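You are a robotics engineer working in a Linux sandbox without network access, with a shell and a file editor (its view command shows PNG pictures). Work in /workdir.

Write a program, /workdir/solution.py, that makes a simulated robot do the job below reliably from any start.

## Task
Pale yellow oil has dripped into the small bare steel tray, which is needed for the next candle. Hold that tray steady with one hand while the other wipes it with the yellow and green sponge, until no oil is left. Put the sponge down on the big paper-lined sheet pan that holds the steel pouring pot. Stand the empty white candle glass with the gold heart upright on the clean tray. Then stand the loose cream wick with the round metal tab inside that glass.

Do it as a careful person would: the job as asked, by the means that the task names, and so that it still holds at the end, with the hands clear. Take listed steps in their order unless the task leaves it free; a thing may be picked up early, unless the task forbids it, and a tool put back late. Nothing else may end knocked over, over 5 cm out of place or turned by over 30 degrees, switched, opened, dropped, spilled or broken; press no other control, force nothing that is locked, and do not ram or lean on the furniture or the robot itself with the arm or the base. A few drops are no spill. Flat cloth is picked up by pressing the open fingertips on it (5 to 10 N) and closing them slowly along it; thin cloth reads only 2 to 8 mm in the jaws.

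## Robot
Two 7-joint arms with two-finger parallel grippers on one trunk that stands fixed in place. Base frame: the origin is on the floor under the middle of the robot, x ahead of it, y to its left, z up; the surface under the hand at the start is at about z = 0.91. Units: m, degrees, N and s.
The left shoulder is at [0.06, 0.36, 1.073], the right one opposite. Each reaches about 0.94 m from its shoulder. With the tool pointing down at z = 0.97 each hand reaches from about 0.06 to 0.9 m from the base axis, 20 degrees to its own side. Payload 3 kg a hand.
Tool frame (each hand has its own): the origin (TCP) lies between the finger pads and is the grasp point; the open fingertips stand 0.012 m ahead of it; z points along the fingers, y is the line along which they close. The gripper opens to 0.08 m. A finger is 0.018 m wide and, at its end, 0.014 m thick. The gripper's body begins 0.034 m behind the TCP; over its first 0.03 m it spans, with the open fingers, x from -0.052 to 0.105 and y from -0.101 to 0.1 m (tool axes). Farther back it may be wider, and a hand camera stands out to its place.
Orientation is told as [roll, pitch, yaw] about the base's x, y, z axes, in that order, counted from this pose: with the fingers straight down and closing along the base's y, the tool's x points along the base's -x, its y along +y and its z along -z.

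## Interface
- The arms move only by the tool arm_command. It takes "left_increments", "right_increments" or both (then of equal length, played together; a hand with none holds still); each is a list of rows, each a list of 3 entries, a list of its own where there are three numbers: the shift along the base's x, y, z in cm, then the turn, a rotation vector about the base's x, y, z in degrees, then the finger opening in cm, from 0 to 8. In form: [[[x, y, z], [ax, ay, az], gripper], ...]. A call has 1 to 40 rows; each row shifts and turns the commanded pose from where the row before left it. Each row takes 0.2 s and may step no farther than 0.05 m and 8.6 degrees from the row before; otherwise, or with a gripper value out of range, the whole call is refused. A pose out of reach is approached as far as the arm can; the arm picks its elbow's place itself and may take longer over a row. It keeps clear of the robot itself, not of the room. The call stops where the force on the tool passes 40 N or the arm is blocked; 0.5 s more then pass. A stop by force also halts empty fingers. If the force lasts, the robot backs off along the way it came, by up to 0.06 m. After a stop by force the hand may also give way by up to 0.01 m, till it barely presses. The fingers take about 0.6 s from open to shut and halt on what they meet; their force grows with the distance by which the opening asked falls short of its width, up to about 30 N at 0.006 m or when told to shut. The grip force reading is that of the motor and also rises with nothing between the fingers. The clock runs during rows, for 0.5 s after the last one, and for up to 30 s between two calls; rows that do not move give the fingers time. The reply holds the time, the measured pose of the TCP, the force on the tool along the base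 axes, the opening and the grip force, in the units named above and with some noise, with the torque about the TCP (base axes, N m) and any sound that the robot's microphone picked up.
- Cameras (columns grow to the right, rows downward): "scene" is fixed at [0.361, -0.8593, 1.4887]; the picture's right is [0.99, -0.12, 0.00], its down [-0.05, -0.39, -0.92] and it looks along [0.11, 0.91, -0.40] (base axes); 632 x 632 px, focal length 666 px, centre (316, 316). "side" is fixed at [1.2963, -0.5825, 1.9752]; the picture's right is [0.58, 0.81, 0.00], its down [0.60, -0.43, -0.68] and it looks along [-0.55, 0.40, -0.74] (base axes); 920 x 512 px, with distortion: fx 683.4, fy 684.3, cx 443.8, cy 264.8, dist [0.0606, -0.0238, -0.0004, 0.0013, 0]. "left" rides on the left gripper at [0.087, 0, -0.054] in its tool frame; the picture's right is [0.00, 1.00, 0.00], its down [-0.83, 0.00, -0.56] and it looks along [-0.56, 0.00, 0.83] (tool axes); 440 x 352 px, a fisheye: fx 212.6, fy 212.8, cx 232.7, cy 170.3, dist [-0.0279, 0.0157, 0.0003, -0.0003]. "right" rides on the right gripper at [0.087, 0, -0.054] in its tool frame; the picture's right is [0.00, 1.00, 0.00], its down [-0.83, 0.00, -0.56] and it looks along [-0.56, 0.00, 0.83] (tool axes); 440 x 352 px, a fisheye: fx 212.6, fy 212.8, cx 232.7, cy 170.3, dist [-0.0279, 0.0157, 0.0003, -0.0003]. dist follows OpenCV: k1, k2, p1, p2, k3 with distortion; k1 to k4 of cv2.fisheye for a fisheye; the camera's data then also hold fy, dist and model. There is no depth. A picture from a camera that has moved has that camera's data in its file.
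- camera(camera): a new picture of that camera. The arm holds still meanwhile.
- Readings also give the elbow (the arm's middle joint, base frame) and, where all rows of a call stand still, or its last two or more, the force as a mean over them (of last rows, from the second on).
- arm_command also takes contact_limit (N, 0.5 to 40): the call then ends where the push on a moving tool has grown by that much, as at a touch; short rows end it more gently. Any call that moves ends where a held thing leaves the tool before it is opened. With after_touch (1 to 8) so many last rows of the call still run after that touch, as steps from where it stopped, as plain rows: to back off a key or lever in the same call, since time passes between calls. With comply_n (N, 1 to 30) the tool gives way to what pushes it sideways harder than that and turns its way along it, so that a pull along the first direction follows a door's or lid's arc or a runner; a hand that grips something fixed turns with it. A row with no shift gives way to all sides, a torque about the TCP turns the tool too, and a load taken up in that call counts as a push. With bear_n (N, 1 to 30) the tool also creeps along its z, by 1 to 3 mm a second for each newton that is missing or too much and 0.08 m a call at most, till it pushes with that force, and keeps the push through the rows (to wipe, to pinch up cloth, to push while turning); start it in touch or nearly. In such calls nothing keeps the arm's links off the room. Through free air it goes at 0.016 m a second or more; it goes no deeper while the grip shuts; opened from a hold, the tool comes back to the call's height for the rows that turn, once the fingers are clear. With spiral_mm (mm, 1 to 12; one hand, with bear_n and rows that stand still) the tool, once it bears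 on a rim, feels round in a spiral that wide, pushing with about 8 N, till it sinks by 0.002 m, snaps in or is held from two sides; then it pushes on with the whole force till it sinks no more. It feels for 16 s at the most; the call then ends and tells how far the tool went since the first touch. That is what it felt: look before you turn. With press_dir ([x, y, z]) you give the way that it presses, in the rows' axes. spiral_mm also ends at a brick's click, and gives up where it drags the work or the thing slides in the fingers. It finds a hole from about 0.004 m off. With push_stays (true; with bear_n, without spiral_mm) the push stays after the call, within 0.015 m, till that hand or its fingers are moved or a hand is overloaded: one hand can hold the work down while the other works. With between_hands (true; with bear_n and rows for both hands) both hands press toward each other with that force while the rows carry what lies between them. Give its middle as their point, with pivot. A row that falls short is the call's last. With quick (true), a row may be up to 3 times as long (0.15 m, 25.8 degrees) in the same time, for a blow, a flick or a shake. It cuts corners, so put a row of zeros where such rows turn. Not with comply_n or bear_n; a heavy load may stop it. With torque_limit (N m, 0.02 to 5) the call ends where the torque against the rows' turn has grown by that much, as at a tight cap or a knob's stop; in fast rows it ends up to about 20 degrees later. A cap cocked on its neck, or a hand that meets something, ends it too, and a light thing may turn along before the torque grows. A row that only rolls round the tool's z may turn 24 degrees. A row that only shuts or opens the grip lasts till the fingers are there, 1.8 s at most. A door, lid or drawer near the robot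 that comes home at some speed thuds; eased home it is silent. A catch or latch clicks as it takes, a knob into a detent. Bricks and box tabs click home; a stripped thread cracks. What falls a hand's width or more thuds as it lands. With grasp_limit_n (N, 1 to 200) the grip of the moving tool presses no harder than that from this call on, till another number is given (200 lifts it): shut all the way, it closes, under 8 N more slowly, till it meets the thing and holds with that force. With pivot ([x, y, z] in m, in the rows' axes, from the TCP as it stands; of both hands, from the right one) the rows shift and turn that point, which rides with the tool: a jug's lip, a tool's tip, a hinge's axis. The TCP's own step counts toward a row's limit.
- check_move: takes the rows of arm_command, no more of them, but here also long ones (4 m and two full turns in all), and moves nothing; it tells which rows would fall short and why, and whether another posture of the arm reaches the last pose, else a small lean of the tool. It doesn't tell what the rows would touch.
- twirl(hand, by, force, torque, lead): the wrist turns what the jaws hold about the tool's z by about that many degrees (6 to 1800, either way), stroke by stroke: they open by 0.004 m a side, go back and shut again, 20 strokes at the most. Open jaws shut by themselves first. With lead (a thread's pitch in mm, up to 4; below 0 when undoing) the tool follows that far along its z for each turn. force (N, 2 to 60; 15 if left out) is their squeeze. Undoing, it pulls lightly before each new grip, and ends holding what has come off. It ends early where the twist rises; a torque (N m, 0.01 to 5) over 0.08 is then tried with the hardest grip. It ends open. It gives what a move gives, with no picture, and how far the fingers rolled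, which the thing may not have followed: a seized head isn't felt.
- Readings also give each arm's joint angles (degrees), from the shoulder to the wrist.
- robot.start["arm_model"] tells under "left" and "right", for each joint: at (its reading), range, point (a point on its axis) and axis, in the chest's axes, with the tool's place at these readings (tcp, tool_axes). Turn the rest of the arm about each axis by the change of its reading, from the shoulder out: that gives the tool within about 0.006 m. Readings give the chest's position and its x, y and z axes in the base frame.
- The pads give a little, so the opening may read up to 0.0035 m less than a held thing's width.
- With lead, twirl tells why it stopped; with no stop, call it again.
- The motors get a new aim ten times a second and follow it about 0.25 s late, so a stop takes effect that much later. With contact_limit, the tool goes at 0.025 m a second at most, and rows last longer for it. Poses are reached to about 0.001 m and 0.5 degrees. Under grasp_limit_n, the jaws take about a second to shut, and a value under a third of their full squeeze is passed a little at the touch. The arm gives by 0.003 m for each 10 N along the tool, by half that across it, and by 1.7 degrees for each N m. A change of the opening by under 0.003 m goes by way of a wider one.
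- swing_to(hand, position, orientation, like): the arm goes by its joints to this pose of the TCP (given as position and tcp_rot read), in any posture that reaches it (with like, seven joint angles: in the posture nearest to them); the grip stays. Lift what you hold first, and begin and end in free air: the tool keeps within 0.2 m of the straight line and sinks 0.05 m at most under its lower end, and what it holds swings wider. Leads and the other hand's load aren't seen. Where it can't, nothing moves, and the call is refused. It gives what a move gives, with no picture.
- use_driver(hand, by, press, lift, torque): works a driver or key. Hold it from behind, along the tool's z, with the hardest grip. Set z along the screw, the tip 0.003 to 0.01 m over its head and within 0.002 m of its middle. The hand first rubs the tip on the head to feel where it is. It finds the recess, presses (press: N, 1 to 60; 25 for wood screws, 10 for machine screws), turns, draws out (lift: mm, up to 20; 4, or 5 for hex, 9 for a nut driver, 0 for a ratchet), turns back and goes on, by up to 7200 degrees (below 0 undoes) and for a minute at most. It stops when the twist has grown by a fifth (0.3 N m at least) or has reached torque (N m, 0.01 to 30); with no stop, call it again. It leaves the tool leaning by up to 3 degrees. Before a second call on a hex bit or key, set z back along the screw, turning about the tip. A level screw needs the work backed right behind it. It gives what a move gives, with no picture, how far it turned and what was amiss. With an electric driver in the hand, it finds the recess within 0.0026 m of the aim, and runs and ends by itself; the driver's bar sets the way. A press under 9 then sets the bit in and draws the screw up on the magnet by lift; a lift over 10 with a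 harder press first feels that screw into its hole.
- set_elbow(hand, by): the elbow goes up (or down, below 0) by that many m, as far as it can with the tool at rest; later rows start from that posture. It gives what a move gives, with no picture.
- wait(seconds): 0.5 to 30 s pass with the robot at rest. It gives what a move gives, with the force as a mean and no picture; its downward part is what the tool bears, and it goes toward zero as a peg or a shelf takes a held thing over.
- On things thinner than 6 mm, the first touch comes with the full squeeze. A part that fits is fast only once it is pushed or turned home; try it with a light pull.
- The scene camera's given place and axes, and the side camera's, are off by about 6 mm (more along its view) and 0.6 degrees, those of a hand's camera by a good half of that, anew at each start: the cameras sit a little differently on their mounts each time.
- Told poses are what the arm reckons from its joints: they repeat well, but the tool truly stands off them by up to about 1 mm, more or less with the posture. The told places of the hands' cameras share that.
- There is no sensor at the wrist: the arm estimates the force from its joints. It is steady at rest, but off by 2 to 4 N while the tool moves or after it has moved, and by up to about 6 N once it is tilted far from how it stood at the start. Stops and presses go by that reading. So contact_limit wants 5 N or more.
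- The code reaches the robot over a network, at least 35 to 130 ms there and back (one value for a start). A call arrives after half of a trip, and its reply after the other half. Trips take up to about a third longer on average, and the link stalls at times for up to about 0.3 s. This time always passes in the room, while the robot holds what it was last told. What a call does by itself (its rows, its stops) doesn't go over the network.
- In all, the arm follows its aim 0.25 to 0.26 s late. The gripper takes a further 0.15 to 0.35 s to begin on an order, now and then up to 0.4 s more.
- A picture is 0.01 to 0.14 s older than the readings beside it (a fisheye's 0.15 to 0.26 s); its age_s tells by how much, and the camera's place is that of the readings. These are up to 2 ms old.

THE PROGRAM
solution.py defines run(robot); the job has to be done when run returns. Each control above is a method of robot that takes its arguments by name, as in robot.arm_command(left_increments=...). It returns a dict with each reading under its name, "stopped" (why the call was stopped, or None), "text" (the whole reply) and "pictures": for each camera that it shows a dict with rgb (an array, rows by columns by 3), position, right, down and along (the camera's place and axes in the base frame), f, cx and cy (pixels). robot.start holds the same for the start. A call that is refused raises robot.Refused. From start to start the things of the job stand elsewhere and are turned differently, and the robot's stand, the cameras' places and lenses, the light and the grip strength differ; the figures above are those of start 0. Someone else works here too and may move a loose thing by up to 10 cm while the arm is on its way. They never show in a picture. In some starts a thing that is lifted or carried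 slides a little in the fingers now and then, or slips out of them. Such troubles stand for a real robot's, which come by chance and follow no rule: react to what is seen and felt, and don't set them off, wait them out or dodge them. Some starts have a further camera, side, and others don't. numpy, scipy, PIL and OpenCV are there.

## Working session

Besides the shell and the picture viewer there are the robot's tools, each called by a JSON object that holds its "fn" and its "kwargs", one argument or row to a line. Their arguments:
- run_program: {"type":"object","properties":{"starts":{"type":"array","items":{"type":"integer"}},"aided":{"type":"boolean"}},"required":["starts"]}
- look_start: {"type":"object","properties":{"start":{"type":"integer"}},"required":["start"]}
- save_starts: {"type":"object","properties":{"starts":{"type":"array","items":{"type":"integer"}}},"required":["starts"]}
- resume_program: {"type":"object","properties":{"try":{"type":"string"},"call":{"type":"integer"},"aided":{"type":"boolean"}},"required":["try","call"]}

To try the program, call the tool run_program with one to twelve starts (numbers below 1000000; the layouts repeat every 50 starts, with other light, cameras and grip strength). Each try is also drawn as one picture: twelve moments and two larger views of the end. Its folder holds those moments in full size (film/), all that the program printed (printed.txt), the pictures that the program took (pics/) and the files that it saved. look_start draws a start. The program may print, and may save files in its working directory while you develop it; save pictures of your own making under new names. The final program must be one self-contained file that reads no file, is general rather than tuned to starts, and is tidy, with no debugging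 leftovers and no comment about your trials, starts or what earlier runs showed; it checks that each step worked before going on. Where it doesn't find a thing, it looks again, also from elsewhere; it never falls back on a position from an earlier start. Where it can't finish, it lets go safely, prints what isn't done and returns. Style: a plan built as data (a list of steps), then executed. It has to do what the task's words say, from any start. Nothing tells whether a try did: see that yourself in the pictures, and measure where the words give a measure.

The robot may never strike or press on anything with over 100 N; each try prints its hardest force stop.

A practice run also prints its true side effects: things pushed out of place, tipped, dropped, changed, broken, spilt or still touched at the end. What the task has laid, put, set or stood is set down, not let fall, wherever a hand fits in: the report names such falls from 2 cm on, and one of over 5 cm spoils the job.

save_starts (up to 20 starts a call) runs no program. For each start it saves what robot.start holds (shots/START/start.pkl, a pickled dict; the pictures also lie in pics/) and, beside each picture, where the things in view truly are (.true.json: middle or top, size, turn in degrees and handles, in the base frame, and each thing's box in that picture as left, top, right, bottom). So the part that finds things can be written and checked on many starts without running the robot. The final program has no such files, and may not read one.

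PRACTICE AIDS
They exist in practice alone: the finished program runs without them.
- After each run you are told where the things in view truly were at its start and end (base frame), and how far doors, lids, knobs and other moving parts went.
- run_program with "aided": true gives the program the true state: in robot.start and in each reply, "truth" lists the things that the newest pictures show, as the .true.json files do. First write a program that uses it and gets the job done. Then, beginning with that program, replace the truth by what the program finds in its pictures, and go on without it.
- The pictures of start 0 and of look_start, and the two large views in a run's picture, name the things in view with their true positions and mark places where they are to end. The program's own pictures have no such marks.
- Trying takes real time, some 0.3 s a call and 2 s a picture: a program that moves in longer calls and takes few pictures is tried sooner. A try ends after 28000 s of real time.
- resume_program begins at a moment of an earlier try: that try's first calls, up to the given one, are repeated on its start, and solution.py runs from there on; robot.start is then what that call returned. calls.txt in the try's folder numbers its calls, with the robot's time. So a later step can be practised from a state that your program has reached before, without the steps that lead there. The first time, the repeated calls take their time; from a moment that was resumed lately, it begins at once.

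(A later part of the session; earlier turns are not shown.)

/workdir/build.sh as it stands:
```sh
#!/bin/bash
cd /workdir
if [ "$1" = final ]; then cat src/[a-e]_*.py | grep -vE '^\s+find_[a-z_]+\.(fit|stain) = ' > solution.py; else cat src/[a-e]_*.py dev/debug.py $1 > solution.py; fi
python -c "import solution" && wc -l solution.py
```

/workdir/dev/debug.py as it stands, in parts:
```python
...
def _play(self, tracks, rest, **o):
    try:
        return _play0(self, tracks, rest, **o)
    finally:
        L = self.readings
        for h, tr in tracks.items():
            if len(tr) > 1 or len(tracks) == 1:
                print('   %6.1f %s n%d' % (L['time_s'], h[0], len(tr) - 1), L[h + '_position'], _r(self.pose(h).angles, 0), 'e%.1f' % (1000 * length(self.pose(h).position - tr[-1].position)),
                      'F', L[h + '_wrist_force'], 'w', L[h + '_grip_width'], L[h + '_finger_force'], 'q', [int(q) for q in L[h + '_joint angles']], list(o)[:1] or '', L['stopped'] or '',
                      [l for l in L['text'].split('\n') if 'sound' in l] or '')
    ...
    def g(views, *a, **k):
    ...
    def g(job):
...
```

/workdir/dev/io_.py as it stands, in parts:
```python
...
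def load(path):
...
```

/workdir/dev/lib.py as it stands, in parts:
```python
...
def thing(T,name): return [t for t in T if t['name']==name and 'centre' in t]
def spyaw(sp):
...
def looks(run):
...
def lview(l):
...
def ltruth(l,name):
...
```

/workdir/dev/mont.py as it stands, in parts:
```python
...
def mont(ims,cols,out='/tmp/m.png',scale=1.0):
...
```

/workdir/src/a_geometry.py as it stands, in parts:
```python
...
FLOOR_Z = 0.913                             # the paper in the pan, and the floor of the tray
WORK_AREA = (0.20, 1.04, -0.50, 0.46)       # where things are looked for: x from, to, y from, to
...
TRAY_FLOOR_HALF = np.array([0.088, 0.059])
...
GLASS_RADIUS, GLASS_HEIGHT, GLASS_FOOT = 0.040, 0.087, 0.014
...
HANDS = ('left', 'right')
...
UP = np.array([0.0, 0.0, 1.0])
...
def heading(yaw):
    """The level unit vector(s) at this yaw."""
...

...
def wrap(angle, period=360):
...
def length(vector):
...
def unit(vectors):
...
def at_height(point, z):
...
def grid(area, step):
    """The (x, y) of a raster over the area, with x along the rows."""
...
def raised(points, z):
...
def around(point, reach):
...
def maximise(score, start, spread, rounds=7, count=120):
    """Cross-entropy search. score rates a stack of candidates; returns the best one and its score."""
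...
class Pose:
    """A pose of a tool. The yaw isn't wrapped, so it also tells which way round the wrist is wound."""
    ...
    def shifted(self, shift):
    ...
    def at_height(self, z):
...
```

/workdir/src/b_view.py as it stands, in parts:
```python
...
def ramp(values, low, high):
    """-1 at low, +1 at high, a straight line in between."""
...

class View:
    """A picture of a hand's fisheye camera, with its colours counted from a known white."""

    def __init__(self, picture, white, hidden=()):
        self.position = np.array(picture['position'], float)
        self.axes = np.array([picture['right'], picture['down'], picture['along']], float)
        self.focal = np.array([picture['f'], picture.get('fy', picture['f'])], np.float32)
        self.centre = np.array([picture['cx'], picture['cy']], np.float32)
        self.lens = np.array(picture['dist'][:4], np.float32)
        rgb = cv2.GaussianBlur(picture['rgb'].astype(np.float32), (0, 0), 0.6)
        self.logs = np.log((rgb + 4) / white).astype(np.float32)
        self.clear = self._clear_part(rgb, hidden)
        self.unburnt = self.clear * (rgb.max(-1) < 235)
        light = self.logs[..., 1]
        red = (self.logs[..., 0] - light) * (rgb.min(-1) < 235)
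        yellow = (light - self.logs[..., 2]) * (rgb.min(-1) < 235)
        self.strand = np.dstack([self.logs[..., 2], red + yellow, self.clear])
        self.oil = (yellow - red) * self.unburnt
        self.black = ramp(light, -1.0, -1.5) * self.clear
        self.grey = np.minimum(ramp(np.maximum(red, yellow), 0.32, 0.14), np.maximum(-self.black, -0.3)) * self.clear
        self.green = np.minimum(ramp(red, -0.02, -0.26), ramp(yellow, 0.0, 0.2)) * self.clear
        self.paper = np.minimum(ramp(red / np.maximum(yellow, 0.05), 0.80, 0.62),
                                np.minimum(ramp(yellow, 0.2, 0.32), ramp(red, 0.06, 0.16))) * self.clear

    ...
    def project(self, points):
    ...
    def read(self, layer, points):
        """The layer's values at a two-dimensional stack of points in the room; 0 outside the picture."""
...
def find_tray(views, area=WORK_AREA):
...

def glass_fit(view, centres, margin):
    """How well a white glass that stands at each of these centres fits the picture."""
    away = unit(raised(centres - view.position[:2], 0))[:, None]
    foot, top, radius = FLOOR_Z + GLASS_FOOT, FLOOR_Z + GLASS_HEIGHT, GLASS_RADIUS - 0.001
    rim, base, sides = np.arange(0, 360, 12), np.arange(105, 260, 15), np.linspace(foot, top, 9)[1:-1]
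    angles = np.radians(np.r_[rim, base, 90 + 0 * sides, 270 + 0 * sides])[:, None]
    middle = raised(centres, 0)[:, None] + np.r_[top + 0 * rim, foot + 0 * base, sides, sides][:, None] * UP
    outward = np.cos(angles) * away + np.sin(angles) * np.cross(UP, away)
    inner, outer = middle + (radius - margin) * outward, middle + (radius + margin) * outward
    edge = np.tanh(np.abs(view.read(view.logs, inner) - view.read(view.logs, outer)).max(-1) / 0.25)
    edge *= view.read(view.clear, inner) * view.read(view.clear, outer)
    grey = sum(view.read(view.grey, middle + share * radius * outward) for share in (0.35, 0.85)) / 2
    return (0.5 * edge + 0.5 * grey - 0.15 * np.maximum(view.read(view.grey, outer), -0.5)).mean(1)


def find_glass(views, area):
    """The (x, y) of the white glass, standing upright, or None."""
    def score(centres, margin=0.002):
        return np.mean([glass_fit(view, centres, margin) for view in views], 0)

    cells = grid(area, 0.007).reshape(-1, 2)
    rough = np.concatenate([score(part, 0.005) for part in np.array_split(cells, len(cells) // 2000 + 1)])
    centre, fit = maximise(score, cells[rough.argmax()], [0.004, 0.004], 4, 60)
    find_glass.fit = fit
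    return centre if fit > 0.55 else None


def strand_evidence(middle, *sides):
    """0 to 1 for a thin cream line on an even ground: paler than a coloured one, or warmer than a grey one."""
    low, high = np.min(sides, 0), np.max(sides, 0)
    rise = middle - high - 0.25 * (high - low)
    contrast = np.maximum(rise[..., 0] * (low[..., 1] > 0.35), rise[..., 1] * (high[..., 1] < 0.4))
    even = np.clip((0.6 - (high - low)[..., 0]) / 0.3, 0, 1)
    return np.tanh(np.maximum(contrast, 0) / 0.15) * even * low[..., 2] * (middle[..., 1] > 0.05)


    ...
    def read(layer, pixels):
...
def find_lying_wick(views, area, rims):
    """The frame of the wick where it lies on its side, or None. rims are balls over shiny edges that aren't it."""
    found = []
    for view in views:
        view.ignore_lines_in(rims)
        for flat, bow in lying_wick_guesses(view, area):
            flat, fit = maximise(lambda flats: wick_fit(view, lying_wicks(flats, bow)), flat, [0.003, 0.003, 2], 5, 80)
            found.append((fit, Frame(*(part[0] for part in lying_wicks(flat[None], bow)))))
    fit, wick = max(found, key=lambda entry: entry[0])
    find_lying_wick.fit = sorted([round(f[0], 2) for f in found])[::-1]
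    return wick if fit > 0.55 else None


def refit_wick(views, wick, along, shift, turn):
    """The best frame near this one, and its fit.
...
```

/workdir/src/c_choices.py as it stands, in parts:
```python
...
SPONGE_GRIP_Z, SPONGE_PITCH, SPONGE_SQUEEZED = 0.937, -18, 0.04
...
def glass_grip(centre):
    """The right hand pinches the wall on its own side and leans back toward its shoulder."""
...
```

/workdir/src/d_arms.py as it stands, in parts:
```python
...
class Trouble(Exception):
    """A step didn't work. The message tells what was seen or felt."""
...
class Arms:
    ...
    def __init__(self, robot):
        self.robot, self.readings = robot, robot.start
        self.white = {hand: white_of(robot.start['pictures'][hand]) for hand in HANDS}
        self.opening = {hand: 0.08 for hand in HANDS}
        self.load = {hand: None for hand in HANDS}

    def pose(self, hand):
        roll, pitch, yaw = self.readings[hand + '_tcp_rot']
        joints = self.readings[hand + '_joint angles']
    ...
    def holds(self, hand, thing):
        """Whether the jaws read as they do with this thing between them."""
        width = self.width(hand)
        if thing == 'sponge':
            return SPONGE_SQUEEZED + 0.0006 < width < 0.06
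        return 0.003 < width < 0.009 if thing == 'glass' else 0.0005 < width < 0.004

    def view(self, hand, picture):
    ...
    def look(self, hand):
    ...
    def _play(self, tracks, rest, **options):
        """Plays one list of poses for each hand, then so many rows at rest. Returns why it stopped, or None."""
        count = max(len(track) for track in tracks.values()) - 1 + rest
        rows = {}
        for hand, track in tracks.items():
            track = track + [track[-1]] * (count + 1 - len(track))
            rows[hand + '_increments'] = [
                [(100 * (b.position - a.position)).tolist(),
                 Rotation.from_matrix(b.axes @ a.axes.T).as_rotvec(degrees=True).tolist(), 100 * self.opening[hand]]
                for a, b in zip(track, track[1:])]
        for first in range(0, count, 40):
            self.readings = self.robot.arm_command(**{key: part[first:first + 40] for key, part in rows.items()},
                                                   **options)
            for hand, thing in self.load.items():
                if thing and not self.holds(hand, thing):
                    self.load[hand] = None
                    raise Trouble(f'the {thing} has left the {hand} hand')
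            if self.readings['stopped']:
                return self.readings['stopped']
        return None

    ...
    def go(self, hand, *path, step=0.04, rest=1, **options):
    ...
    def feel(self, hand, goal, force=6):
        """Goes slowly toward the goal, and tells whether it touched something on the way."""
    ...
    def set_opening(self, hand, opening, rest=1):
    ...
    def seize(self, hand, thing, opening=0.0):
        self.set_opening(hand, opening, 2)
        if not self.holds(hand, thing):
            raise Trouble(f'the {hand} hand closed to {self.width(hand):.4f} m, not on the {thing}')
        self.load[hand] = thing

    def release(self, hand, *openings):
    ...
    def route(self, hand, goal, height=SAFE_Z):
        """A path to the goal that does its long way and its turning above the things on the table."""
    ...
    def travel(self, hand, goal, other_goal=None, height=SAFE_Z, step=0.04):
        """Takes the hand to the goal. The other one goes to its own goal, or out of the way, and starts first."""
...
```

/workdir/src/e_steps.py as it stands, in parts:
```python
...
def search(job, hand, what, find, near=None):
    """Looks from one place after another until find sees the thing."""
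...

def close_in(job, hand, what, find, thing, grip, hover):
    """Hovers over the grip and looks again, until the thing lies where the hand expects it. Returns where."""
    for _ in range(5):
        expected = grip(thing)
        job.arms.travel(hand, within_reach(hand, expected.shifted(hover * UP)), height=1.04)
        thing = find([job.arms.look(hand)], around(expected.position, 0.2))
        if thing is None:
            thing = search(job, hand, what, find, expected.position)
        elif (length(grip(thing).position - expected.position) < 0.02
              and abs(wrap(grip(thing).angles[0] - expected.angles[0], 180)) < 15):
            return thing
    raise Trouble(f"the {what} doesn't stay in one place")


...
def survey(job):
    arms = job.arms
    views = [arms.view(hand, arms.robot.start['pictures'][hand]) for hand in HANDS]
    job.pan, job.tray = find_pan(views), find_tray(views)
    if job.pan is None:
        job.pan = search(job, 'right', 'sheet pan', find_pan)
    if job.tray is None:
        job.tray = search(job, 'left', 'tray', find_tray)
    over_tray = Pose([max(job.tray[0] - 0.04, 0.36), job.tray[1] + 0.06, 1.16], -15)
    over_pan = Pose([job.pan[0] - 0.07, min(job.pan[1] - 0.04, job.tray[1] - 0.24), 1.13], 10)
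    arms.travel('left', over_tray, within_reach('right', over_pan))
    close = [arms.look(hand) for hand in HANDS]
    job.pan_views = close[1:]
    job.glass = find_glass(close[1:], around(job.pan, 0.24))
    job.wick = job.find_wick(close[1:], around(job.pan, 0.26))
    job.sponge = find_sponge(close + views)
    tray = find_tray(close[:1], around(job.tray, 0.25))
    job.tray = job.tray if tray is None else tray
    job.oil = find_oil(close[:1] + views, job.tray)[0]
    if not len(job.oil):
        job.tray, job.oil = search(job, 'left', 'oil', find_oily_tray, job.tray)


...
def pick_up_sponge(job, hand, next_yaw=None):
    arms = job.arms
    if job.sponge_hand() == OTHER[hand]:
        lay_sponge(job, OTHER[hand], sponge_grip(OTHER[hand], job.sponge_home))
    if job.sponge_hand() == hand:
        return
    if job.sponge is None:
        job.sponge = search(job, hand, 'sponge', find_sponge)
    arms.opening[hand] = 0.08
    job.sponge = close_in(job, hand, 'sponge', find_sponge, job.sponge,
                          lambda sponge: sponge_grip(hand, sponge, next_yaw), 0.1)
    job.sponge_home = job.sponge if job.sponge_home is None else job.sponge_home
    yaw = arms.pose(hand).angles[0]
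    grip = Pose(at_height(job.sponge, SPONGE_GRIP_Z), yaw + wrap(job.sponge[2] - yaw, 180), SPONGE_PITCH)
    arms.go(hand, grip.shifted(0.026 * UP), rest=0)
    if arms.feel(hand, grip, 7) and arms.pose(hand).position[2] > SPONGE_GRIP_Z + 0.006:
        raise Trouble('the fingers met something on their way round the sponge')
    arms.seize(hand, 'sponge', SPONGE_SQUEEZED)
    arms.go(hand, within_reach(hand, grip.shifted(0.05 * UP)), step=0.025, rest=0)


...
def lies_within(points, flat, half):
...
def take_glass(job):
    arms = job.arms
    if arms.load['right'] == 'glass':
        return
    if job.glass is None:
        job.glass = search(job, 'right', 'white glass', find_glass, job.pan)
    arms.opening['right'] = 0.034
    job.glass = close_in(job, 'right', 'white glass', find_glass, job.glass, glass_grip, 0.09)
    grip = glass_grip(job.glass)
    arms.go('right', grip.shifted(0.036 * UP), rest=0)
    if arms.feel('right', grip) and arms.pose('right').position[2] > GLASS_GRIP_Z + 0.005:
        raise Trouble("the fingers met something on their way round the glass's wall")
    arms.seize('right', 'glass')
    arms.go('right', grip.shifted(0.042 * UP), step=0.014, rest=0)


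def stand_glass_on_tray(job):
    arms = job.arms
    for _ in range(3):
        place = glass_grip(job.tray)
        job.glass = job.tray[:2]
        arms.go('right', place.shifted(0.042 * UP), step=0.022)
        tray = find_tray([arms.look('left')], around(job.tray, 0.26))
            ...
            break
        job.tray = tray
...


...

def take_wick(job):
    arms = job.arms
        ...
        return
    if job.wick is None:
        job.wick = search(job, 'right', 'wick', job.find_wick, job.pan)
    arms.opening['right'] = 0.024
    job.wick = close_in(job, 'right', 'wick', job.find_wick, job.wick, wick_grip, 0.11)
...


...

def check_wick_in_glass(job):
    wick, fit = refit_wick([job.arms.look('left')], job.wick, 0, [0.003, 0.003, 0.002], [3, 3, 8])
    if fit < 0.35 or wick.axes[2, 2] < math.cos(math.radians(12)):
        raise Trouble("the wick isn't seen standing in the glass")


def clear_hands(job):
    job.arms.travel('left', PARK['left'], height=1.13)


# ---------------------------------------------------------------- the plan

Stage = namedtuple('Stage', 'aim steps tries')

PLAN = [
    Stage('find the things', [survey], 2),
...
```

```bash
cd /workdir; python - <<'EOF'
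import sys; sys.path.insert(0,'/workdir/dev')
from lib import *
np.set_printoptions(precision=3,suppress=True,linewidth=200)
def parts(view,c,margin=0.002):
    centres=c[None]
    away = unit(raised(centres - view.position[:2], 0))[:, None]
    foot, top, radius = FLOOR_Z + GLASS_FOOT, FLOOR_Z + GLASS_HEIGHT, GLASS_RADIUS - 0.001
    rim, base, sides = np.arange(0, 360, 12), np.arange(105, 260, 15), np.linspace(foot, top, 9)[1:-1]
    angles = np.radians(np.r_[rim, base, 90 + 0 * sides, 270 + 0 * sides])[:, None]
    middle = raised(centres, 0)[:, None] + np.r_[top + 0 * rim, foot + 0 * base, sides, sides][:, None] * UP
    outward = np.cos(angles) * away + np.sin(angles) * np.cross(UP, away)
    inner, outer = middle + (radius - margin) * outward, middle + (radius + margin) * outward
    edge = np.tanh(np.abs(view.read(view.logs, inner) - view.read(view.logs, outer)).max(-1) / 0.25)
    edge *= view.read(view.clear, inner) * view.read(view.clear, outer)
    grey = sum(view.read(view.grey, middle + share * radius * outward) for share in (0.35, 0.85)) / 2
    return edge[0,:30].mean(),edge[0,30:].mean(),grey.mean()
ims=[]
for s in (0,2,3):
    L=looks(f'013_start{s}')
    for i in (2,3,5,6,7,8,11,12,13,14):
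        l=L[i]; v=lview(l); g=ltruth(l,'candle glass'); g=g[0]['centre'] if g else None
        area=around(l['job']['pan'],0.2) if i in(3,11) else around(l['job']['tray'],0.15)
        cells = grid(area, 0.007).reshape(-1, 2)
        rough=glass_fit(v,cells,0.005); c,fit=maximise(lambda c:glass_fit(v,c,0.002),cells[rough.argmax()],[0.004,0.004],4,60)
        print(s,i,l['hand'],l['step'],c,g,round(fit,2),np.array(parts(v,c)))
        if i in(13,): ims.append(v.rgb[...,::-1])
mont(ims,3,scale=1.25)
EOF
```

```text
0 2 left survey [0.34  0.138] [0.716, -0.009, 0.956] 0.7 [0.52  0.559 0.997]
0 3 right survey [ 0.719 -0.012] [0.716, -0.009, 0.956] 0.84 [0.841 0.813 0.989]
0 5 left hold_tray [0.343 0.121] [0.716, -0.009, 0.956] 0.62 [0.489 0.479 0.96 ]
0 6 left hold_tray [0.289 0.123] [0.716, -0.009, 0.956] 0.44 [0.6   0.485 0.286]
0 7 left check_tray_clean [0.29  0.125] [0.716, -0.009, 0.956] 0.44 [0.486 0.531 0.315]
0 8 left check_tray_clean [0.341 0.136] [0.716, -0.009, 0.956] 0.61 [0.378 0.482 1.   ]
0 11 right take_glass [ 0.721 -0.012] [0.716, -0.009, 0.956] 0.78 [0.728 0.664 1.   ]
0 12 left stand_glass_on_tray [0.259 0.075] [0.41, 0.144, 0.995] 0.56 [0.295 0.449 0.894]
0 13 right check_glass_on_tray [0.413 0.148] [0.412, 0.145, 0.957] 0.76 [0.854 0.5   1.   ]
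0 14 right take_glass [0.41  0.149] [0.412, 0.145, 0.957] 0.72 [0.724 0.517 1.   ]
2 2 left survey [0.372 0.142] [0.716, -0.059, 0.956] 0.64 [0.392 0.562 0.925]
2 3 right survey [ 0.72 -0.06] [0.716, -0.059, 0.956] 0.77 [0.654 0.766 0.999]
2 5 left hold_tray [0.27  0.023] [0.716, -0.059, 0.956] 0.56 [0.097 0.574 0.995]
2 6 left hold_tray [0.409 0.148] [0.716, -0.059, 0.956] 0.6 [0.406 0.485 0.962]
2 7 left check_tray_clean [0.271 0.032] [0.716, -0.059, 0.956] 0.55 [0.131 0.498 0.996]
2 8 left check_tray_clean [0.411 0.15 ] [0.716, -0.059, 0.956] 0.62 [0.472 0.444 0.99 ]
2 11 right take_glass [ 0.719 -0.062] [0.716, -0.059, 0.956] 0.72 [0.581 0.579 1.   ]
2 12 left stand_glass_on_tray [0.424 0.083] [0.425, 0.084, 0.997] 0.56 [0.341 0.362 1.   ]
2 13 right check_glass_on_tray [0.429 0.085] [0.424, 0.085, 0.957] 0.69 [0.629 0.521 1.   ]
2 14 right take_glass [0.428 0.085] [0.424, 0.085, 0.957] 0.7 [0.585 0.589 1.   ]
3 2 left survey [0.458 0.162] [0.766, -0.009, 0.956] 0.7 [0.519 0.55  0.991]
3 3 right survey [ 0.765 -0.012] [0.766, -0.009, 0.956] 0.79 [0.711 0.77  0.999]
3 5 right hold_tray [0.318 0.244] [0.766, -0.009, 0.956] 0.59 [0.169 0.664 0.973]
3 6 right hold_tray [0.544 0.119] [0.766, -0.009, 0.956] 0.48 [0.356 0.433 0.633]
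3 7 right check_tray_clean [0.539 0.137] [0.766, -0.009, 0.956] 0.42 [0.318 0.451 0.512]
3 8 right check_tray_clean [0.315 0.254] [0.766, -0.009, 0.956] 0.59 [0.234 0.615 0.998]
3 11 right take_glass [ 0.765 -0.015] [0.766, -0.009, 0.956] 0.75 [0.633 0.659 1.   ]
3 12 left stand_glass_on_tray [0.302 0.087] [0.459, 0.132, 0.991] 0.55 [0.272 0.353 0.978]
3 13 right check_glass_on_tray [0.457 0.132] [0.462, 0.132, 0.957] 0.7 [0.662 0.554 0.996]
3 14 right take_glass [0.456 0.133] [0.462, 0.132, 0.957] 0.69 [0.66  0.478 0.988]
```

View /tmp/m.png

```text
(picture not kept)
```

```bash
cd /workdir; python - <<'EOF'
import re
p='src/b_view.py'; s=open(p).read()
s=s.replace('''        self.oil = (yellow - red) * self.unburnt
        self.black = ramp(light, -1.0, -1.5) * self.clear
        self.grey = np.minimum(ramp(np.maximum(red, yellow), 0.32, 0.14), np.maximum(-self.black, -0.3)) * self.clear
''','''        self.edges = edge_directions(self.logs) * self.clear[..., None]
        self.oil = (yellow - red) * self.unburnt
        self.grey = np.minimum(ramp(np.maximum(red, yellow), 0.32, 0.14),
                               np.maximum(ramp(light, -1.5, -1.0), -0.3)) * self.clear
''')
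s=s.replace('''class View:
''','''def doubled(across, down):
    """A vector in the picture with its angle doubled, so that opposite directions count as the same."""
    return np.stack([across ** 2 - down ** 2, 2 * across * down], -1)


def edge_directions(logs):
    """For each pixel the doubled direction across the edge there; its length nears 1 on a clear edge."""
    across, down = (cv2.Sobel(logs, -1, *order, scale=1 / 8) for order in ((1, 0), (0, 1)))
    strength = cv2.GaussianBlur((across ** 2 + down ** 2).sum(-1), (0, 0), 1.0)
    return cv2.GaussianBlur(doubled(across, down).sum(2), (0, 0), 1.0) / (strength[..., None] + 0.0008)


class View:
''')
old=s[s.index('def glass_fit'):s.index('def strand_evidence')]
new='''def glass_fit(view, centres, margin):
    """How well a white glass that stands at each of these centres fits the picture."""
    away = unit(raised(centres - view.position[:2], 0))[:, None]
    foot, top, radius = FLOOR_Z + GLASS_FOOT, FLOOR_Z + GLASS_HEIGHT, GLASS_RADIUS - 0.001
    rim, base, sides = np.arange(0, 360, 10), np.arange(120, 250, 20), np.linspace(foot, top, 7)[1:-1]
    angles = np.radians(np.r_[rim, base, 90 + 0 * sides, 270 + 0 * sides])[:, None]
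    middle = raised(centres, 0)[:, None] + np.r_[top + 0 * rim, foot + 0 * base, sides, sides][:, None] * UP
    outward = np.cos(angles) * away + np.sin(angles) * np.cross(UP, away)
    inner, contour, outer = (middle + (radius + k * margin) * outward for k in (-1, 0, 1))
    onward = np.where(np.arange(len(angles))[:, None] < len(rim) + len(base), np.cross(UP, outward), UP)
    tangent = unit(view.project(contour + 0.002 * onward) - view.project(contour))
    aligned = -(view.read(view.edges, contour) * doubled(tangent[..., 0], tangent[..., 1])).sum(-1)
    step = np.tanh(np.abs(view.read(view.logs, inner) - view.read(view.logs, outer)).max(-1) / 0.25)
    grey = sum(view.read(view.grey, middle + share * radius * outward) for share in (0.35, 0.85)) / 2
    return (0.5 * aligned + 0.2 * step * view.read(view.clear, outer) + 0.3 * grey).mean(1)


def find_glass(views, area):
    """The (x, y) of the white glass, standing upright, or None."""
    def score(centres, margin=0.002):
        return np.mean([glass_fit(view, centres, margin) for view in views], 0)

    cells = grid(area, 0.004).reshape(-1, 2)
    rough = np.concatenate([score(part, 0.003) for part in np.array_split(cells, len(cells) // 2000 + 1)])
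    centre, fit = maximise(score, cells[rough.argmax()], [0.003, 0.003], 4, 60)
    find_glass.fit = fit
    return centre if fit > 0.66 else None


'''
s=s.replace(old,new)
s=s.replace("flat, [0.003, 0.003, 2], 5, 80)","flat, [0.007, 0.007, 3], 7, 250)")
open(p,'w').write(s)
EOF
cat > dev/t8.py <<'EOF'
from lib import *
np.set_printoptions(precision=3,suppress=True,linewidth=200)
for s in (0,2,3):
    L=looks(f'013_start{s}')
    for i in (0,1,2,3,5,6,7,8,11,13,14):
        l=L[i]; v=lview(l); g=ltruth(l,'candle glass'); g=g[0]['centre'] if g else None
        t0=time.time()
        area=WORK_AREA if i<2 else around(l['job']['pan'],0.2) if i in(3,11) else around(l['job']['tray'],0.15)
        c=find_glass([v],area)
        print(s,i,l['hand'],l['step'],c,g,round(find_glass.fit,2),'%.1fs'%(time.time()-t0))
EOF
python dev/t8.py
```

```text
0 0 left survey [ 0.714 -0.009] [0.716, -0.009, 0.956] 0.83 1.3s
0 1 right survey [ 0.718 -0.012] [0.716, -0.009, 0.956] 0.9 1.2s
0 2 left survey None [0.716, -0.009, 0.956] 0.64 0.1s
0 3 right survey [ 0.718 -0.01 ] [0.716, -0.009, 0.956] 0.92 0.2s
0 5 left hold_tray None [0.716, -0.009, 0.956] 0.55 0.1s
0 6 left hold_tray None [0.716, -0.009, 0.956] 0.39 0.1s
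0 7 left check_tray_clean None [0.716, -0.009, 0.956] 0.37 0.1s
0 8 left check_tray_clean None [0.716, -0.009, 0.956] 0.55 0.1s
0 11 right take_glass [ 0.719 -0.01 ] [0.716, -0.009, 0.956] 0.84 0.3s
0 13 right check_glass_on_tray [0.415 0.147] [0.412, 0.145, 0.957] 0.86 0.1s
0 14 right take_glass [0.414 0.147] [0.412, 0.145, 0.957] 0.83 0.1s
2 0 left survey [ 0.714 -0.058] [0.716, -0.059, 0.956] 0.86 1.2s
2 1 right survey [ 0.72  -0.059] [0.716, -0.059, 0.956] 0.88 1.2s
2 2 left survey None [0.716, -0.059, 0.956] 0.58 0.1s
2 3 right survey [ 0.72  -0.058] [0.716, -0.059, 0.956] 0.88 0.2s
2 5 left hold_tray None [0.716, -0.059, 0.956] 0.4 0.1s
2 6 left hold_tray None [0.716, -0.059, 0.956] 0.54 0.1s
2 7 left check_tray_clean None [0.716, -0.059, 0.956] 0.39 0.1s
2 8 left check_tray_clean None [0.716, -0.059, 0.956] 0.56 0.1s
2 11 right take_glass [ 0.715 -0.06 ] [0.716, -0.059, 0.956] 0.78 0.3s
2 13 right check_glass_on_tray [0.424 0.086] [0.424, 0.085, 0.957] 0.79 0.1s
2 14 right take_glass [0.424 0.087] [0.424, 0.085, 0.957] 0.74 0.1s
3 0 left survey None [0.766, -0.009, 0.956] 0.61 1.2s
3 1 right survey [ 0.765 -0.01 ] [0.766, -0.009, 0.956] 0.86 1.2s
3 2 left survey None [0.766, -0.009, 0.956] 0.62 0.1s
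3 3 right survey [ 0.765 -0.01 ] [0.766, -0.009, 0.956] 0.89 0.3s
3 5 right hold_tray None [0.766, -0.009, 0.956] 0.5 0.1s
3 6 right hold_tray None [0.766, -0.009, 0.956] 0.4 0.1s
3 7 right check_tray_clean None [0.766, -0.009, 0.956] 0.42 0.1s
3 8 right check_tray_clean None [0.766, -0.009, 0.956] 0.51 0.1s
3 11 right take_glass [ 0.764 -0.012] [0.766, -0.009, 0.956] 0.83 0.3s
3 13 right check_glass_on_tray [0.461 0.129] [0.462, 0.132, 0.957] 0.83 0.2s
3 14 right take_glass [0.46  0.129] [0.462, 0.132, 0.957] 0.79 0.1s
```

```bash
cd /workdir; python - <<'EOF'
import sys; sys.path.insert(0,'/workdir/dev')
import lib
from lib import *
V=[]
for s in (0,2,3):
    L=looks(f'013_start{s}')
    for i in (3,11,13,14): V.append((lview(L[i]),np.array(ltruth(L[i],'candle glass')[0]['centre'][:2])))
for R,H,F in ((0.040,0.087,0.014),(0.041,0.087,0.014),(0.042,0.087,0.014),(0.039,0.087,0.014),(0.040,0.085,0.014),(0.040,0.089,0.014),(0.040,0.087,0.008),(0.040,0.087,0.02)):
    lib.GLASS_RADIUS,lib.GLASS_HEIGHT,lib.GLASS_FOOT=R,H,F
    out=[maximise(lambda c:glass_fit(v,c,0.002),g,[0.004,0.004],5,60)[1] for v,g in V]
    print(R,H,F,np.round(out,2),np.mean(out).round(3))
EOF
```

```text
0.04 0.087 0.014 [0.92 0.84 0.86 0.83 0.88 0.78 0.79 0.74 0.89 0.83 0.83 0.79] 0.832
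0.041 0.087 0.014 [0.93 0.85 0.88 0.87 0.91 0.83 0.83 0.8  0.91 0.86 0.85 0.83] 0.862
0.042 0.087 0.014 [0.93 0.85 0.88 0.89 0.92 0.85 0.85 0.84 0.92 0.87 0.87 0.85] 0.876
0.039 0.087 0.014 [0.9  0.8  0.83 0.8  0.84 0.71 0.71 0.67 0.85 0.79 0.8  0.75] 0.788
0.04 0.085 0.014 [0.91 0.81 0.83 0.8  0.85 0.7  0.72 0.66 0.87 0.79 0.8  0.74] 0.791
0.04 0.089 0.014 [0.93 0.84 0.88 0.86 0.9  0.83 0.82 0.81 0.9  0.85 0.85 0.82] 0.858
0.04 0.087 0.008 [0.92 0.84 0.85 0.82 0.88 0.78 0.8  0.75 0.89 0.83 0.83 0.81] 0.834
0.04 0.087 0.02 [0.9  0.84 0.84 0.82 0.85 0.75 0.77 0.71 0.87 0.81 0.8  0.77] 0.811
```

```bash
cd /workdir; python - <<'EOF'
import sys; sys.path.insert(0,'/workdir/dev')
from lib import *
for s in range(30):
    T=[]
    for c in ('scene','left','right','side'):
        f=f'/workdir/shots/{s}/pics/000_{c}.true.json'
        if os.path.exists(f): T+=json.load(open(f))['things']
    tr=thing(T,'drip tray')[0]; sp=thing(T,'sponge')[0]; pan=thing(T,'sheet pan')[0]
    print(s,'tray',tr['centre'][:2],tr['yaw'],'sp',sp['centre'][:2],round(spyaw(sp)),'pan',pan['centre'][:2],end=' | ' if s%2==0 else '\n')
EOF
```

```text
0 tray [0.406, 0.135] 9.0 sp [0.394, -0.073] 141 pan [0.735, -0.074] | 1 tray [0.52, 0.13] -90.0 sp [0.569, -0.128] 176 pan [0.835, -0.074]
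2 tray [0.42, 0.08] -90.0 sp [0.364, -0.146] 125 pan [0.735, -0.124] | Traceback (most recent call last):
  File "<stdin>", line 8, in <module>
IndexError: list index out of range
```

```bash
cd /workdir; python - <<'EOF'
import sys; sys.path.insert(0,'/workdir/dev')
from lib import *
for s in range(30):
    T=[]
    for c in ('scene','left','right','side'):
        f=f'/workdir/shots/{s}/pics/000_{c}.true.json'
        if os.path.exists(f): T+=json.load(open(f))['things']
    tr=thing(T,'drip tray')[0]; sp=thing(T,'sponge')[0]; pan=thing(T,'candle glass')[0]
    print(s,'tray',tr['centre'][:2],round(tr['yaw']),'sp',sp['centre'][:2],round(spyaw(sp)),'gl',pan['centre'][:2],end=' | ' if s%2==0 else '\n')
EOF
```

```text
0 tray [0.406, 0.135] 9 sp [0.394, -0.073] 141 gl [0.716, -0.009] | 1 tray [0.52, 0.13] -90 sp [0.569, -0.128] 176 gl [0.816, -0.009]
2 tray [0.42, 0.08] -90 sp [0.364, -0.146] 125 gl [0.716, -0.059] | 3 tray [0.452, 0.125] 179 sp [0.511, -0.031] -179 gl [0.766, -0.009]
4 tray [0.415, 0.118] -122 sp [0.465, -0.134] -131 gl [0.716, -0.009] | 5 tray [0.47, 0.13] -90 sp [0.402, -0.112] -135 gl [0.766, -0.009]
6 tray [0.423, 0.095] 157 sp [0.403, -0.249] 100 gl [0.716, -0.059] | 7 tray [0.472, 0.196] -173 sp [0.41, -0.086] 160 gl [0.766, 0.041]
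8 tray [0.462, 0.078] -108 sp [0.538, -0.232] 122 gl [0.766, -0.059] | 9 tray [0.538, 0.128] -5 sp [0.426, -0.095] -177 gl [0.816, -0.009]
10 tray [0.47, 0.13] -90 sp [0.481, -0.039] 142 gl [0.766, -0.009] | 11 tray [0.52, 0.18] -90 sp [0.481, -0.128] -151 gl [0.816, 0.041]
12 tray [0.47, 0.18] -90 sp [0.438, -0.128] -93 gl [0.766, 0.041] | 13 tray [0.52, 0.13] -90 sp [0.453, -0.045] 155 gl [0.816, -0.009]
14 tray [0.47, 0.08] -90 sp [0.434, -0.251] -104 gl [0.766, -0.059] | 15 tray [0.486, 0.172] 126 sp [0.452, -0.108] 129 gl [0.766, 0.041]
16 tray [0.429, 0.136] 62 sp [0.348, -0.085] 101 gl [0.716, -0.009] | 17 tray [0.476, 0.137] -97 sp [0.466, -0.141] 124 gl [0.766, -0.009]
18 tray [0.42, 0.13] -90 sp [0.466, -0.197] 109 gl [0.716, -0.009] | 19 tray [0.483, 0.122] 174 sp [0.437, -0.108] -111 gl [0.766, -0.009]
20 tray [0.412, 0.148] -31 sp [0.435, -0.075] 135 gl [0.716, -0.009] | 21 tray [0.47, 0.18] -90 sp [0.469, 0.017] 158 gl [0.766, 0.041]
22 tray [0.42, 0.18] -90 sp [0.344, -0.037] -159 gl [0.716, 0.041] | 23 tray [0.489, 0.079] -64 sp [0.536, -0.179] 109 gl [0.766, -0.059]
24 tray [0.517, 0.149] -173 sp [0.447, -0.192] -168 gl [0.816, -0.009] | 25 tray [0.47, 0.13] -90 sp [0.482, -0.15] -105 gl [0.766, -0.009]
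26 tray [0.41, 0.095] 150 sp [0.352, -0.125] -166 gl [0.716, -0.059] | 27 tray [0.433, 0.14] 14 sp [0.394, -0.207] -124 gl [0.716, -0.009]
28 tray [0.454, 0.12] 126 sp [0.467, -0.154] -97 gl [0.766, -0.009] | 29 tray [0.42, 0.18] -90 sp [0.447, -0.005] 149 gl [0.716, 0.041]
```

```bash
cd /workdir; python - <<'EOF'
def sub(p,*pairs):
    s=open(p).read()
    for a,b in pairs:
        assert s.count(a)==1,(p,a,s.count(a))
        s=s.replace(a,b)
    open(p,'w').write(s)
sub('src/b_view.py',("FLOOR_Z + GLASS_HEIGHT, GLASS_RADIUS - 0.001","FLOOR_Z + GLASS_HEIGHT, GLASS_RADIUS + 0.001"),("fit > 0.66","fit > 0.72"))
sub('src/d_arms.py',
("""        self.load = {hand: None for hand in HANDS}
""","""        self.load = {hand: None for hand in HANDS}
        self.taken_at = {}      # for each hand: the pose in which it took its load
        self.lost_at = {}       # for each thing that has slipped out: where the hand was
"""),
("""            return SPONGE_SQUEEZED + 0.0006 < width < 0.06
""","""            return self.readings[hand + '_finger_force'] > 2.5 and width < 0.06
"""),
("""                    self.load[hand] = None
                    raise""","""                    self.load[hand], self.lost_at[thing] = None, self.pose(hand).position
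                    raise"""),
("""        self.set_opening(hand, opening, 2)
        if not self.holds(hand, thing):
            raise Trouble(f'the {hand} hand closed to {self.width(hand):.4f} m, not on the {thing}')
        self.load[hand] = thing
""","""        before = self.opening[hand]
        self.set_opening(hand, opening, 2)
        if not self.holds(hand, thing):
            width = self.width(hand)
            self.set_opening(hand, before, 2)
            raise Trouble(f'the {hand} hand closed to {width:.4f} m, not on the {thing}')
        self.load[hand], self.taken_at[hand] = thing, self.pose(hand)
"""))
sub('src/e_steps.py',
('''def close_in(job, hand, what, find, thing, grip, hover):
    """Hovers over the grip and looks again, until the thing lies where the hand expects it. Returns where."""
    for _ in range(5):
''','''def close_in(job, hand, what, find, thing, grip, hover):
    """Hovers over the grip and looks again, until the thing lies where the hand expects it. Returns where."""
    if thing is None or what in job.arms.lost_at:
        thing = search(job, hand, what, find, job.arms.lost_at.get(what, job.pan))
        job.arms.lost_at.pop(what, None)
    for _ in range(5):
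'''),
('''    if job.sponge is None:
        job.sponge = search(job, hand, 'sponge', find_sponge)
''',''),
('''    if job.glass is None:
        job.glass = search(job, 'right', 'white glass', find_glass, job.pan)
    arms.opening['right'] = 0.034
    job.glass = close_in(job, 'right', 'white glass', find_glass''','''    arms.opening['right'] = 0.034
    job.glass = close_in(job, 'right', 'glass', find_glass'''),
('''    if job.wick is None:
        job.wick = search(job, 'right', 'wick', job.find_wick, job.pan)
''',''),
("""    job.glass = find_glass(close[1:], around(job.pan, 0.24))""","""    job.glass = find_glass(close[1:], around(job.pan, 0.26))"""),
)
s=open('src/e_steps.py').read()
a=s.index('def stand_glass_on_tray'); b=s.index('def take_wick')
s=s[:a]+'''def watch_tray(job):
    """The left hand looks at the tray from beside it. Tells whether the tray lay where it was expected."""
    arms, known = job.arms, job.tray
    for aside, yaw in ((0, -80), (-0.08, -62), (0.14, -104)):
        pose = Pose([max(known[0] - 0.02 + aside, 0.3), known[1] + 0.32, 1.16], yaw, -12)
        arms.go('left', *arms.route('left', pose))
        tray = find_tray([arms.look('left')], around(known, 0.28))
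        if tray is not None:
            if length(tray[:2] - known[:2]) < 0.015 and abs(wrap(tray[2] - known[2], 180)) < 8:
                return True
            job.tray = tray
            return False
    raise Trouble("the tray can't be seen")


def stand_glass_on_tray(job):
    """The glass is carried low, and is first drawn back from its neighbours in the pan."""
    arms = job.arms
    start = arms.pose('right')
    if start.position[0] > job.pan[0] - 0.1:
        arms.go('right', start.shifted([-0.09, 0, 0]), step=0.02, rest=0)
    for _ in range(3):
        place = glass_grip(job.tray)
        arms.go('right', place.shifted(0.042 * UP), step=0.02)
        if watch_tray(job):
            break
    arms.go('right', place.shifted(0.022 * UP), step=0.014, rest=0)
    if not arms.feel('right', place.shifted(-0.008 * UP)):
        raise Trouble("the glass didn't meet the tray")
    job.glass = job.tray[:2]
    arms.release('right', 0.009, 0.034)
    arms.go('right', place.shifted(0.04 * UP), place.shifted(0.11 * UP), step=0.02)


def check_glass_on_tray(job):
    glass = find_glass([job.arms.look('right')], around(job.glass, 0.15))
    job.glass = search(job, 'right', 'glass', find_glass, job.glass) if glass is None else glass
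    watch_tray(job)
    if not lies_within(job.glass, job.tray, TRAY_FLOOR_HALF - GLASS_RADIUS + 0.008):
        raise Trouble("the glass doesn't stand on the tray's floor")


'''+s[b:]
a=s.index('def check_wick_in_glass'); b=s.index('def clear_hands')
s=s[:a]+'''def check_wick_in_glass(job):
    arms = job.arms
    first = arms.look('left')
    poses = {hand: Pose(at_height(job.glass, 1.15) - 0.1 * heading(yaw), yaw, -8)
             for hand, yaw in (('left', -70), ('right', 40))}
    arms.travel('left', poses['left'], height=1.13)
    views = [arms.look('left')]
    arms.travel('right', poses['right'], height=1.13)
    views.append(arms.look('right'))
    wick, fit = refit_wick(views, job.wick, 0, [0.003, 0.003, 0.002], [3, 3, 8])
    if fit < 0.35 or wick.axes[2, 2] < math.cos(math.radians(12)):
        raise Trouble("the wick isn't seen standing in the glass")


'''+s[b:]
open('src/e_steps.py','w').write(s)
sub('dev/debug.py',("L['stopped'] or '',","(L['stopped'] or '').replace('the force on the tool changed by as much as was asked','touch').replace(\"; the commanded pose now lies on the row's line\",''),"))
EOF
./build.sh && python dev/fake.py 3 | tail -30 | cut -c1-160
```

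```text
1284 solution.py
  > find_pan [0, 1] [0.7832, -0.0732, 89.5506] fit 0.62 
  > find_tray [0, 1] [0.4515, 0.1235, -1.3058] fit 0.7 
      2.2 l n4 [0.4115, 0.1835, 1.16] [-15.0, 0.0, 0.0] e0.0 F [0.0, 0.0, 0.0] w 0.0815 0.2 q [0, 0, 0, 0, 0, 0, -15]   
      2.2 r n7 [0.7132, -0.1165, 1.13] [10.0, 0.0, 0.0] e0.0 F [0.0, 0.0, 0.0] w 0.0815 0.0 q [0, 0, 0, 0, 0, 0, -9]   
  > find_glass [3] [0.7651, -0.0095] fit 0.87 
  > find_lying_wick [3] None fit [0.28, 0.28, 0.28, 0.27, 0.26, 0.22] 
  > find_sponge [2, 3, 0, 1] [0.5114, -0.0305, 2.371] fit 0.75 
  > find_tray [2] [0.4571, 0.1227, -1.7863] fit 0.59 
  > find_oil [2, 0, 1] 305 pts [-0.041, 0.007] 1.0 fit  
== take_sponge t=2.2 
      5.6 l n7 [0.5114, -0.0305, 1.037] [2.0, -18.0, -0.0] e0.0 F [0.0, 0.0, 0.0] w 0.0815 0.2 q [0, 0, 0, 0, 0, 0, 2]   
      5.6 r n13 [0.38, -0.5, 1.22] [45.0, 0.0, 0.0] e0.0 F [0.0, 0.0, 0.0] w 0.0815 0.0 q [0, 0, 0, 0, 0, 0, -45]   
  > find_sponge [4] [0.5125, -0.0276, 1.6568] fit 0.83 
      6.6 l n2 [0.5125, -0.0276, 0.963] [2.0, -18.0, -0.0] e0.0 F [0.0, 0.0, 0.0] w 0.0815 0.2 q [0, 0, 0, 0, 0, 0, 1]   
      8.6 l n7 [0.5125, -0.0276, 0.937] [2.0, -18.0, -0.0] e0.0 F [0.0, 0.0, 0.0] w 0.0815 0.2 q [0, 0, 0, 0, 0, 0, 1] ['contact_limit']  
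      9.6 l n0 [0.5125, -0.0276, 0.937] [2.0, -18.0, -0.0] e0.0 F [0.0, 0.0, 0.0] w 0.0415 0.2 q [0, 0, 0, 0, 0, 0, 1]   
     10.6 l n0 [0.5125, -0.0276, 0.937] [2.0, -18.0, -0.0] e0.0 F [0.0, 0.0, 0.0] w 0.0815 0.2 q [0, 0, 0, 0, 0, 0, 1]   
wipe the oil out of the tray: the left hand closed to 0.0415 m, not on the sponge
     12.4 l n6 [0.5125, -0.0276, 1.04] [2.0, -18.0, -0.0] e0.0 F [0.0, 0.0, 0.0] w 0.0815 0.2 q [0, 0, 0, 0, 0, 0, 1]   
== take_sponge t=12.4 
     13.4 l n1 [0.5125, -0.0276, 1.037] [2.0, -18.0, -0.0] e0.0 F [0.0, 0.0, 0.0] w 0.0815 0.2 q [0, 0, 0, 0, 0, 0, 1]   
  > find_sponge [5] [0.5124, -0.0274, 1.5929] fit 0.83 
     14.4 l n2 [0.5124, -0.0274, 0.963] [2.0, -18.0, 0.0] e0.0 F [0.0, 0.0, 0.0] w 0.0815 0.2 q [0, 0, 0, 0, 0, 0, 1]   
     16.4 l n7 [0.5124, -0.0274, 0.937] [2.0, -18.0, -0.0] e0.0 F [0.0, 0.0, 0.0] w 0.0815 0.2 q [0, 0, 0, 0, 0, 0, 1] ['contact_limit']  
     17.4 l n0 [0.5124, -0.0274, 0.937] [2.0, -18.0, -0.0] e0.0 F [0.0, 0.0, 0.0] w 0.0415 0.2 q [0, 0, 0, 0, 0, 0, 1]   
     18.4 l n0 [0.5124, -0.0274, 0.937] [2.0, -18.0, -0.0] e0.0 F [0.0, 0.0, 0.0] w 0.0815 0.2 q [0, 0, 0, 0, 0, 0, 1]   
wipe the oil out of the tray: the left hand closed to 0.0415 m, not on the sponge
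     20.2 l n6 [0.5124, -0.0274, 1.04] [2.0, -18.0, -0.0] e0.0 F [0.0, 0.0, 0.0] w 0.0815 0.2 q [0, 0, 0, 0, 0, 0, 1]   
Not done: wipe the oil out of the tray; put the sponge down on the sheet pan; stand the glass on the tray; stand the wick in the glass; take the hands away
END t 20.200000000000003
```

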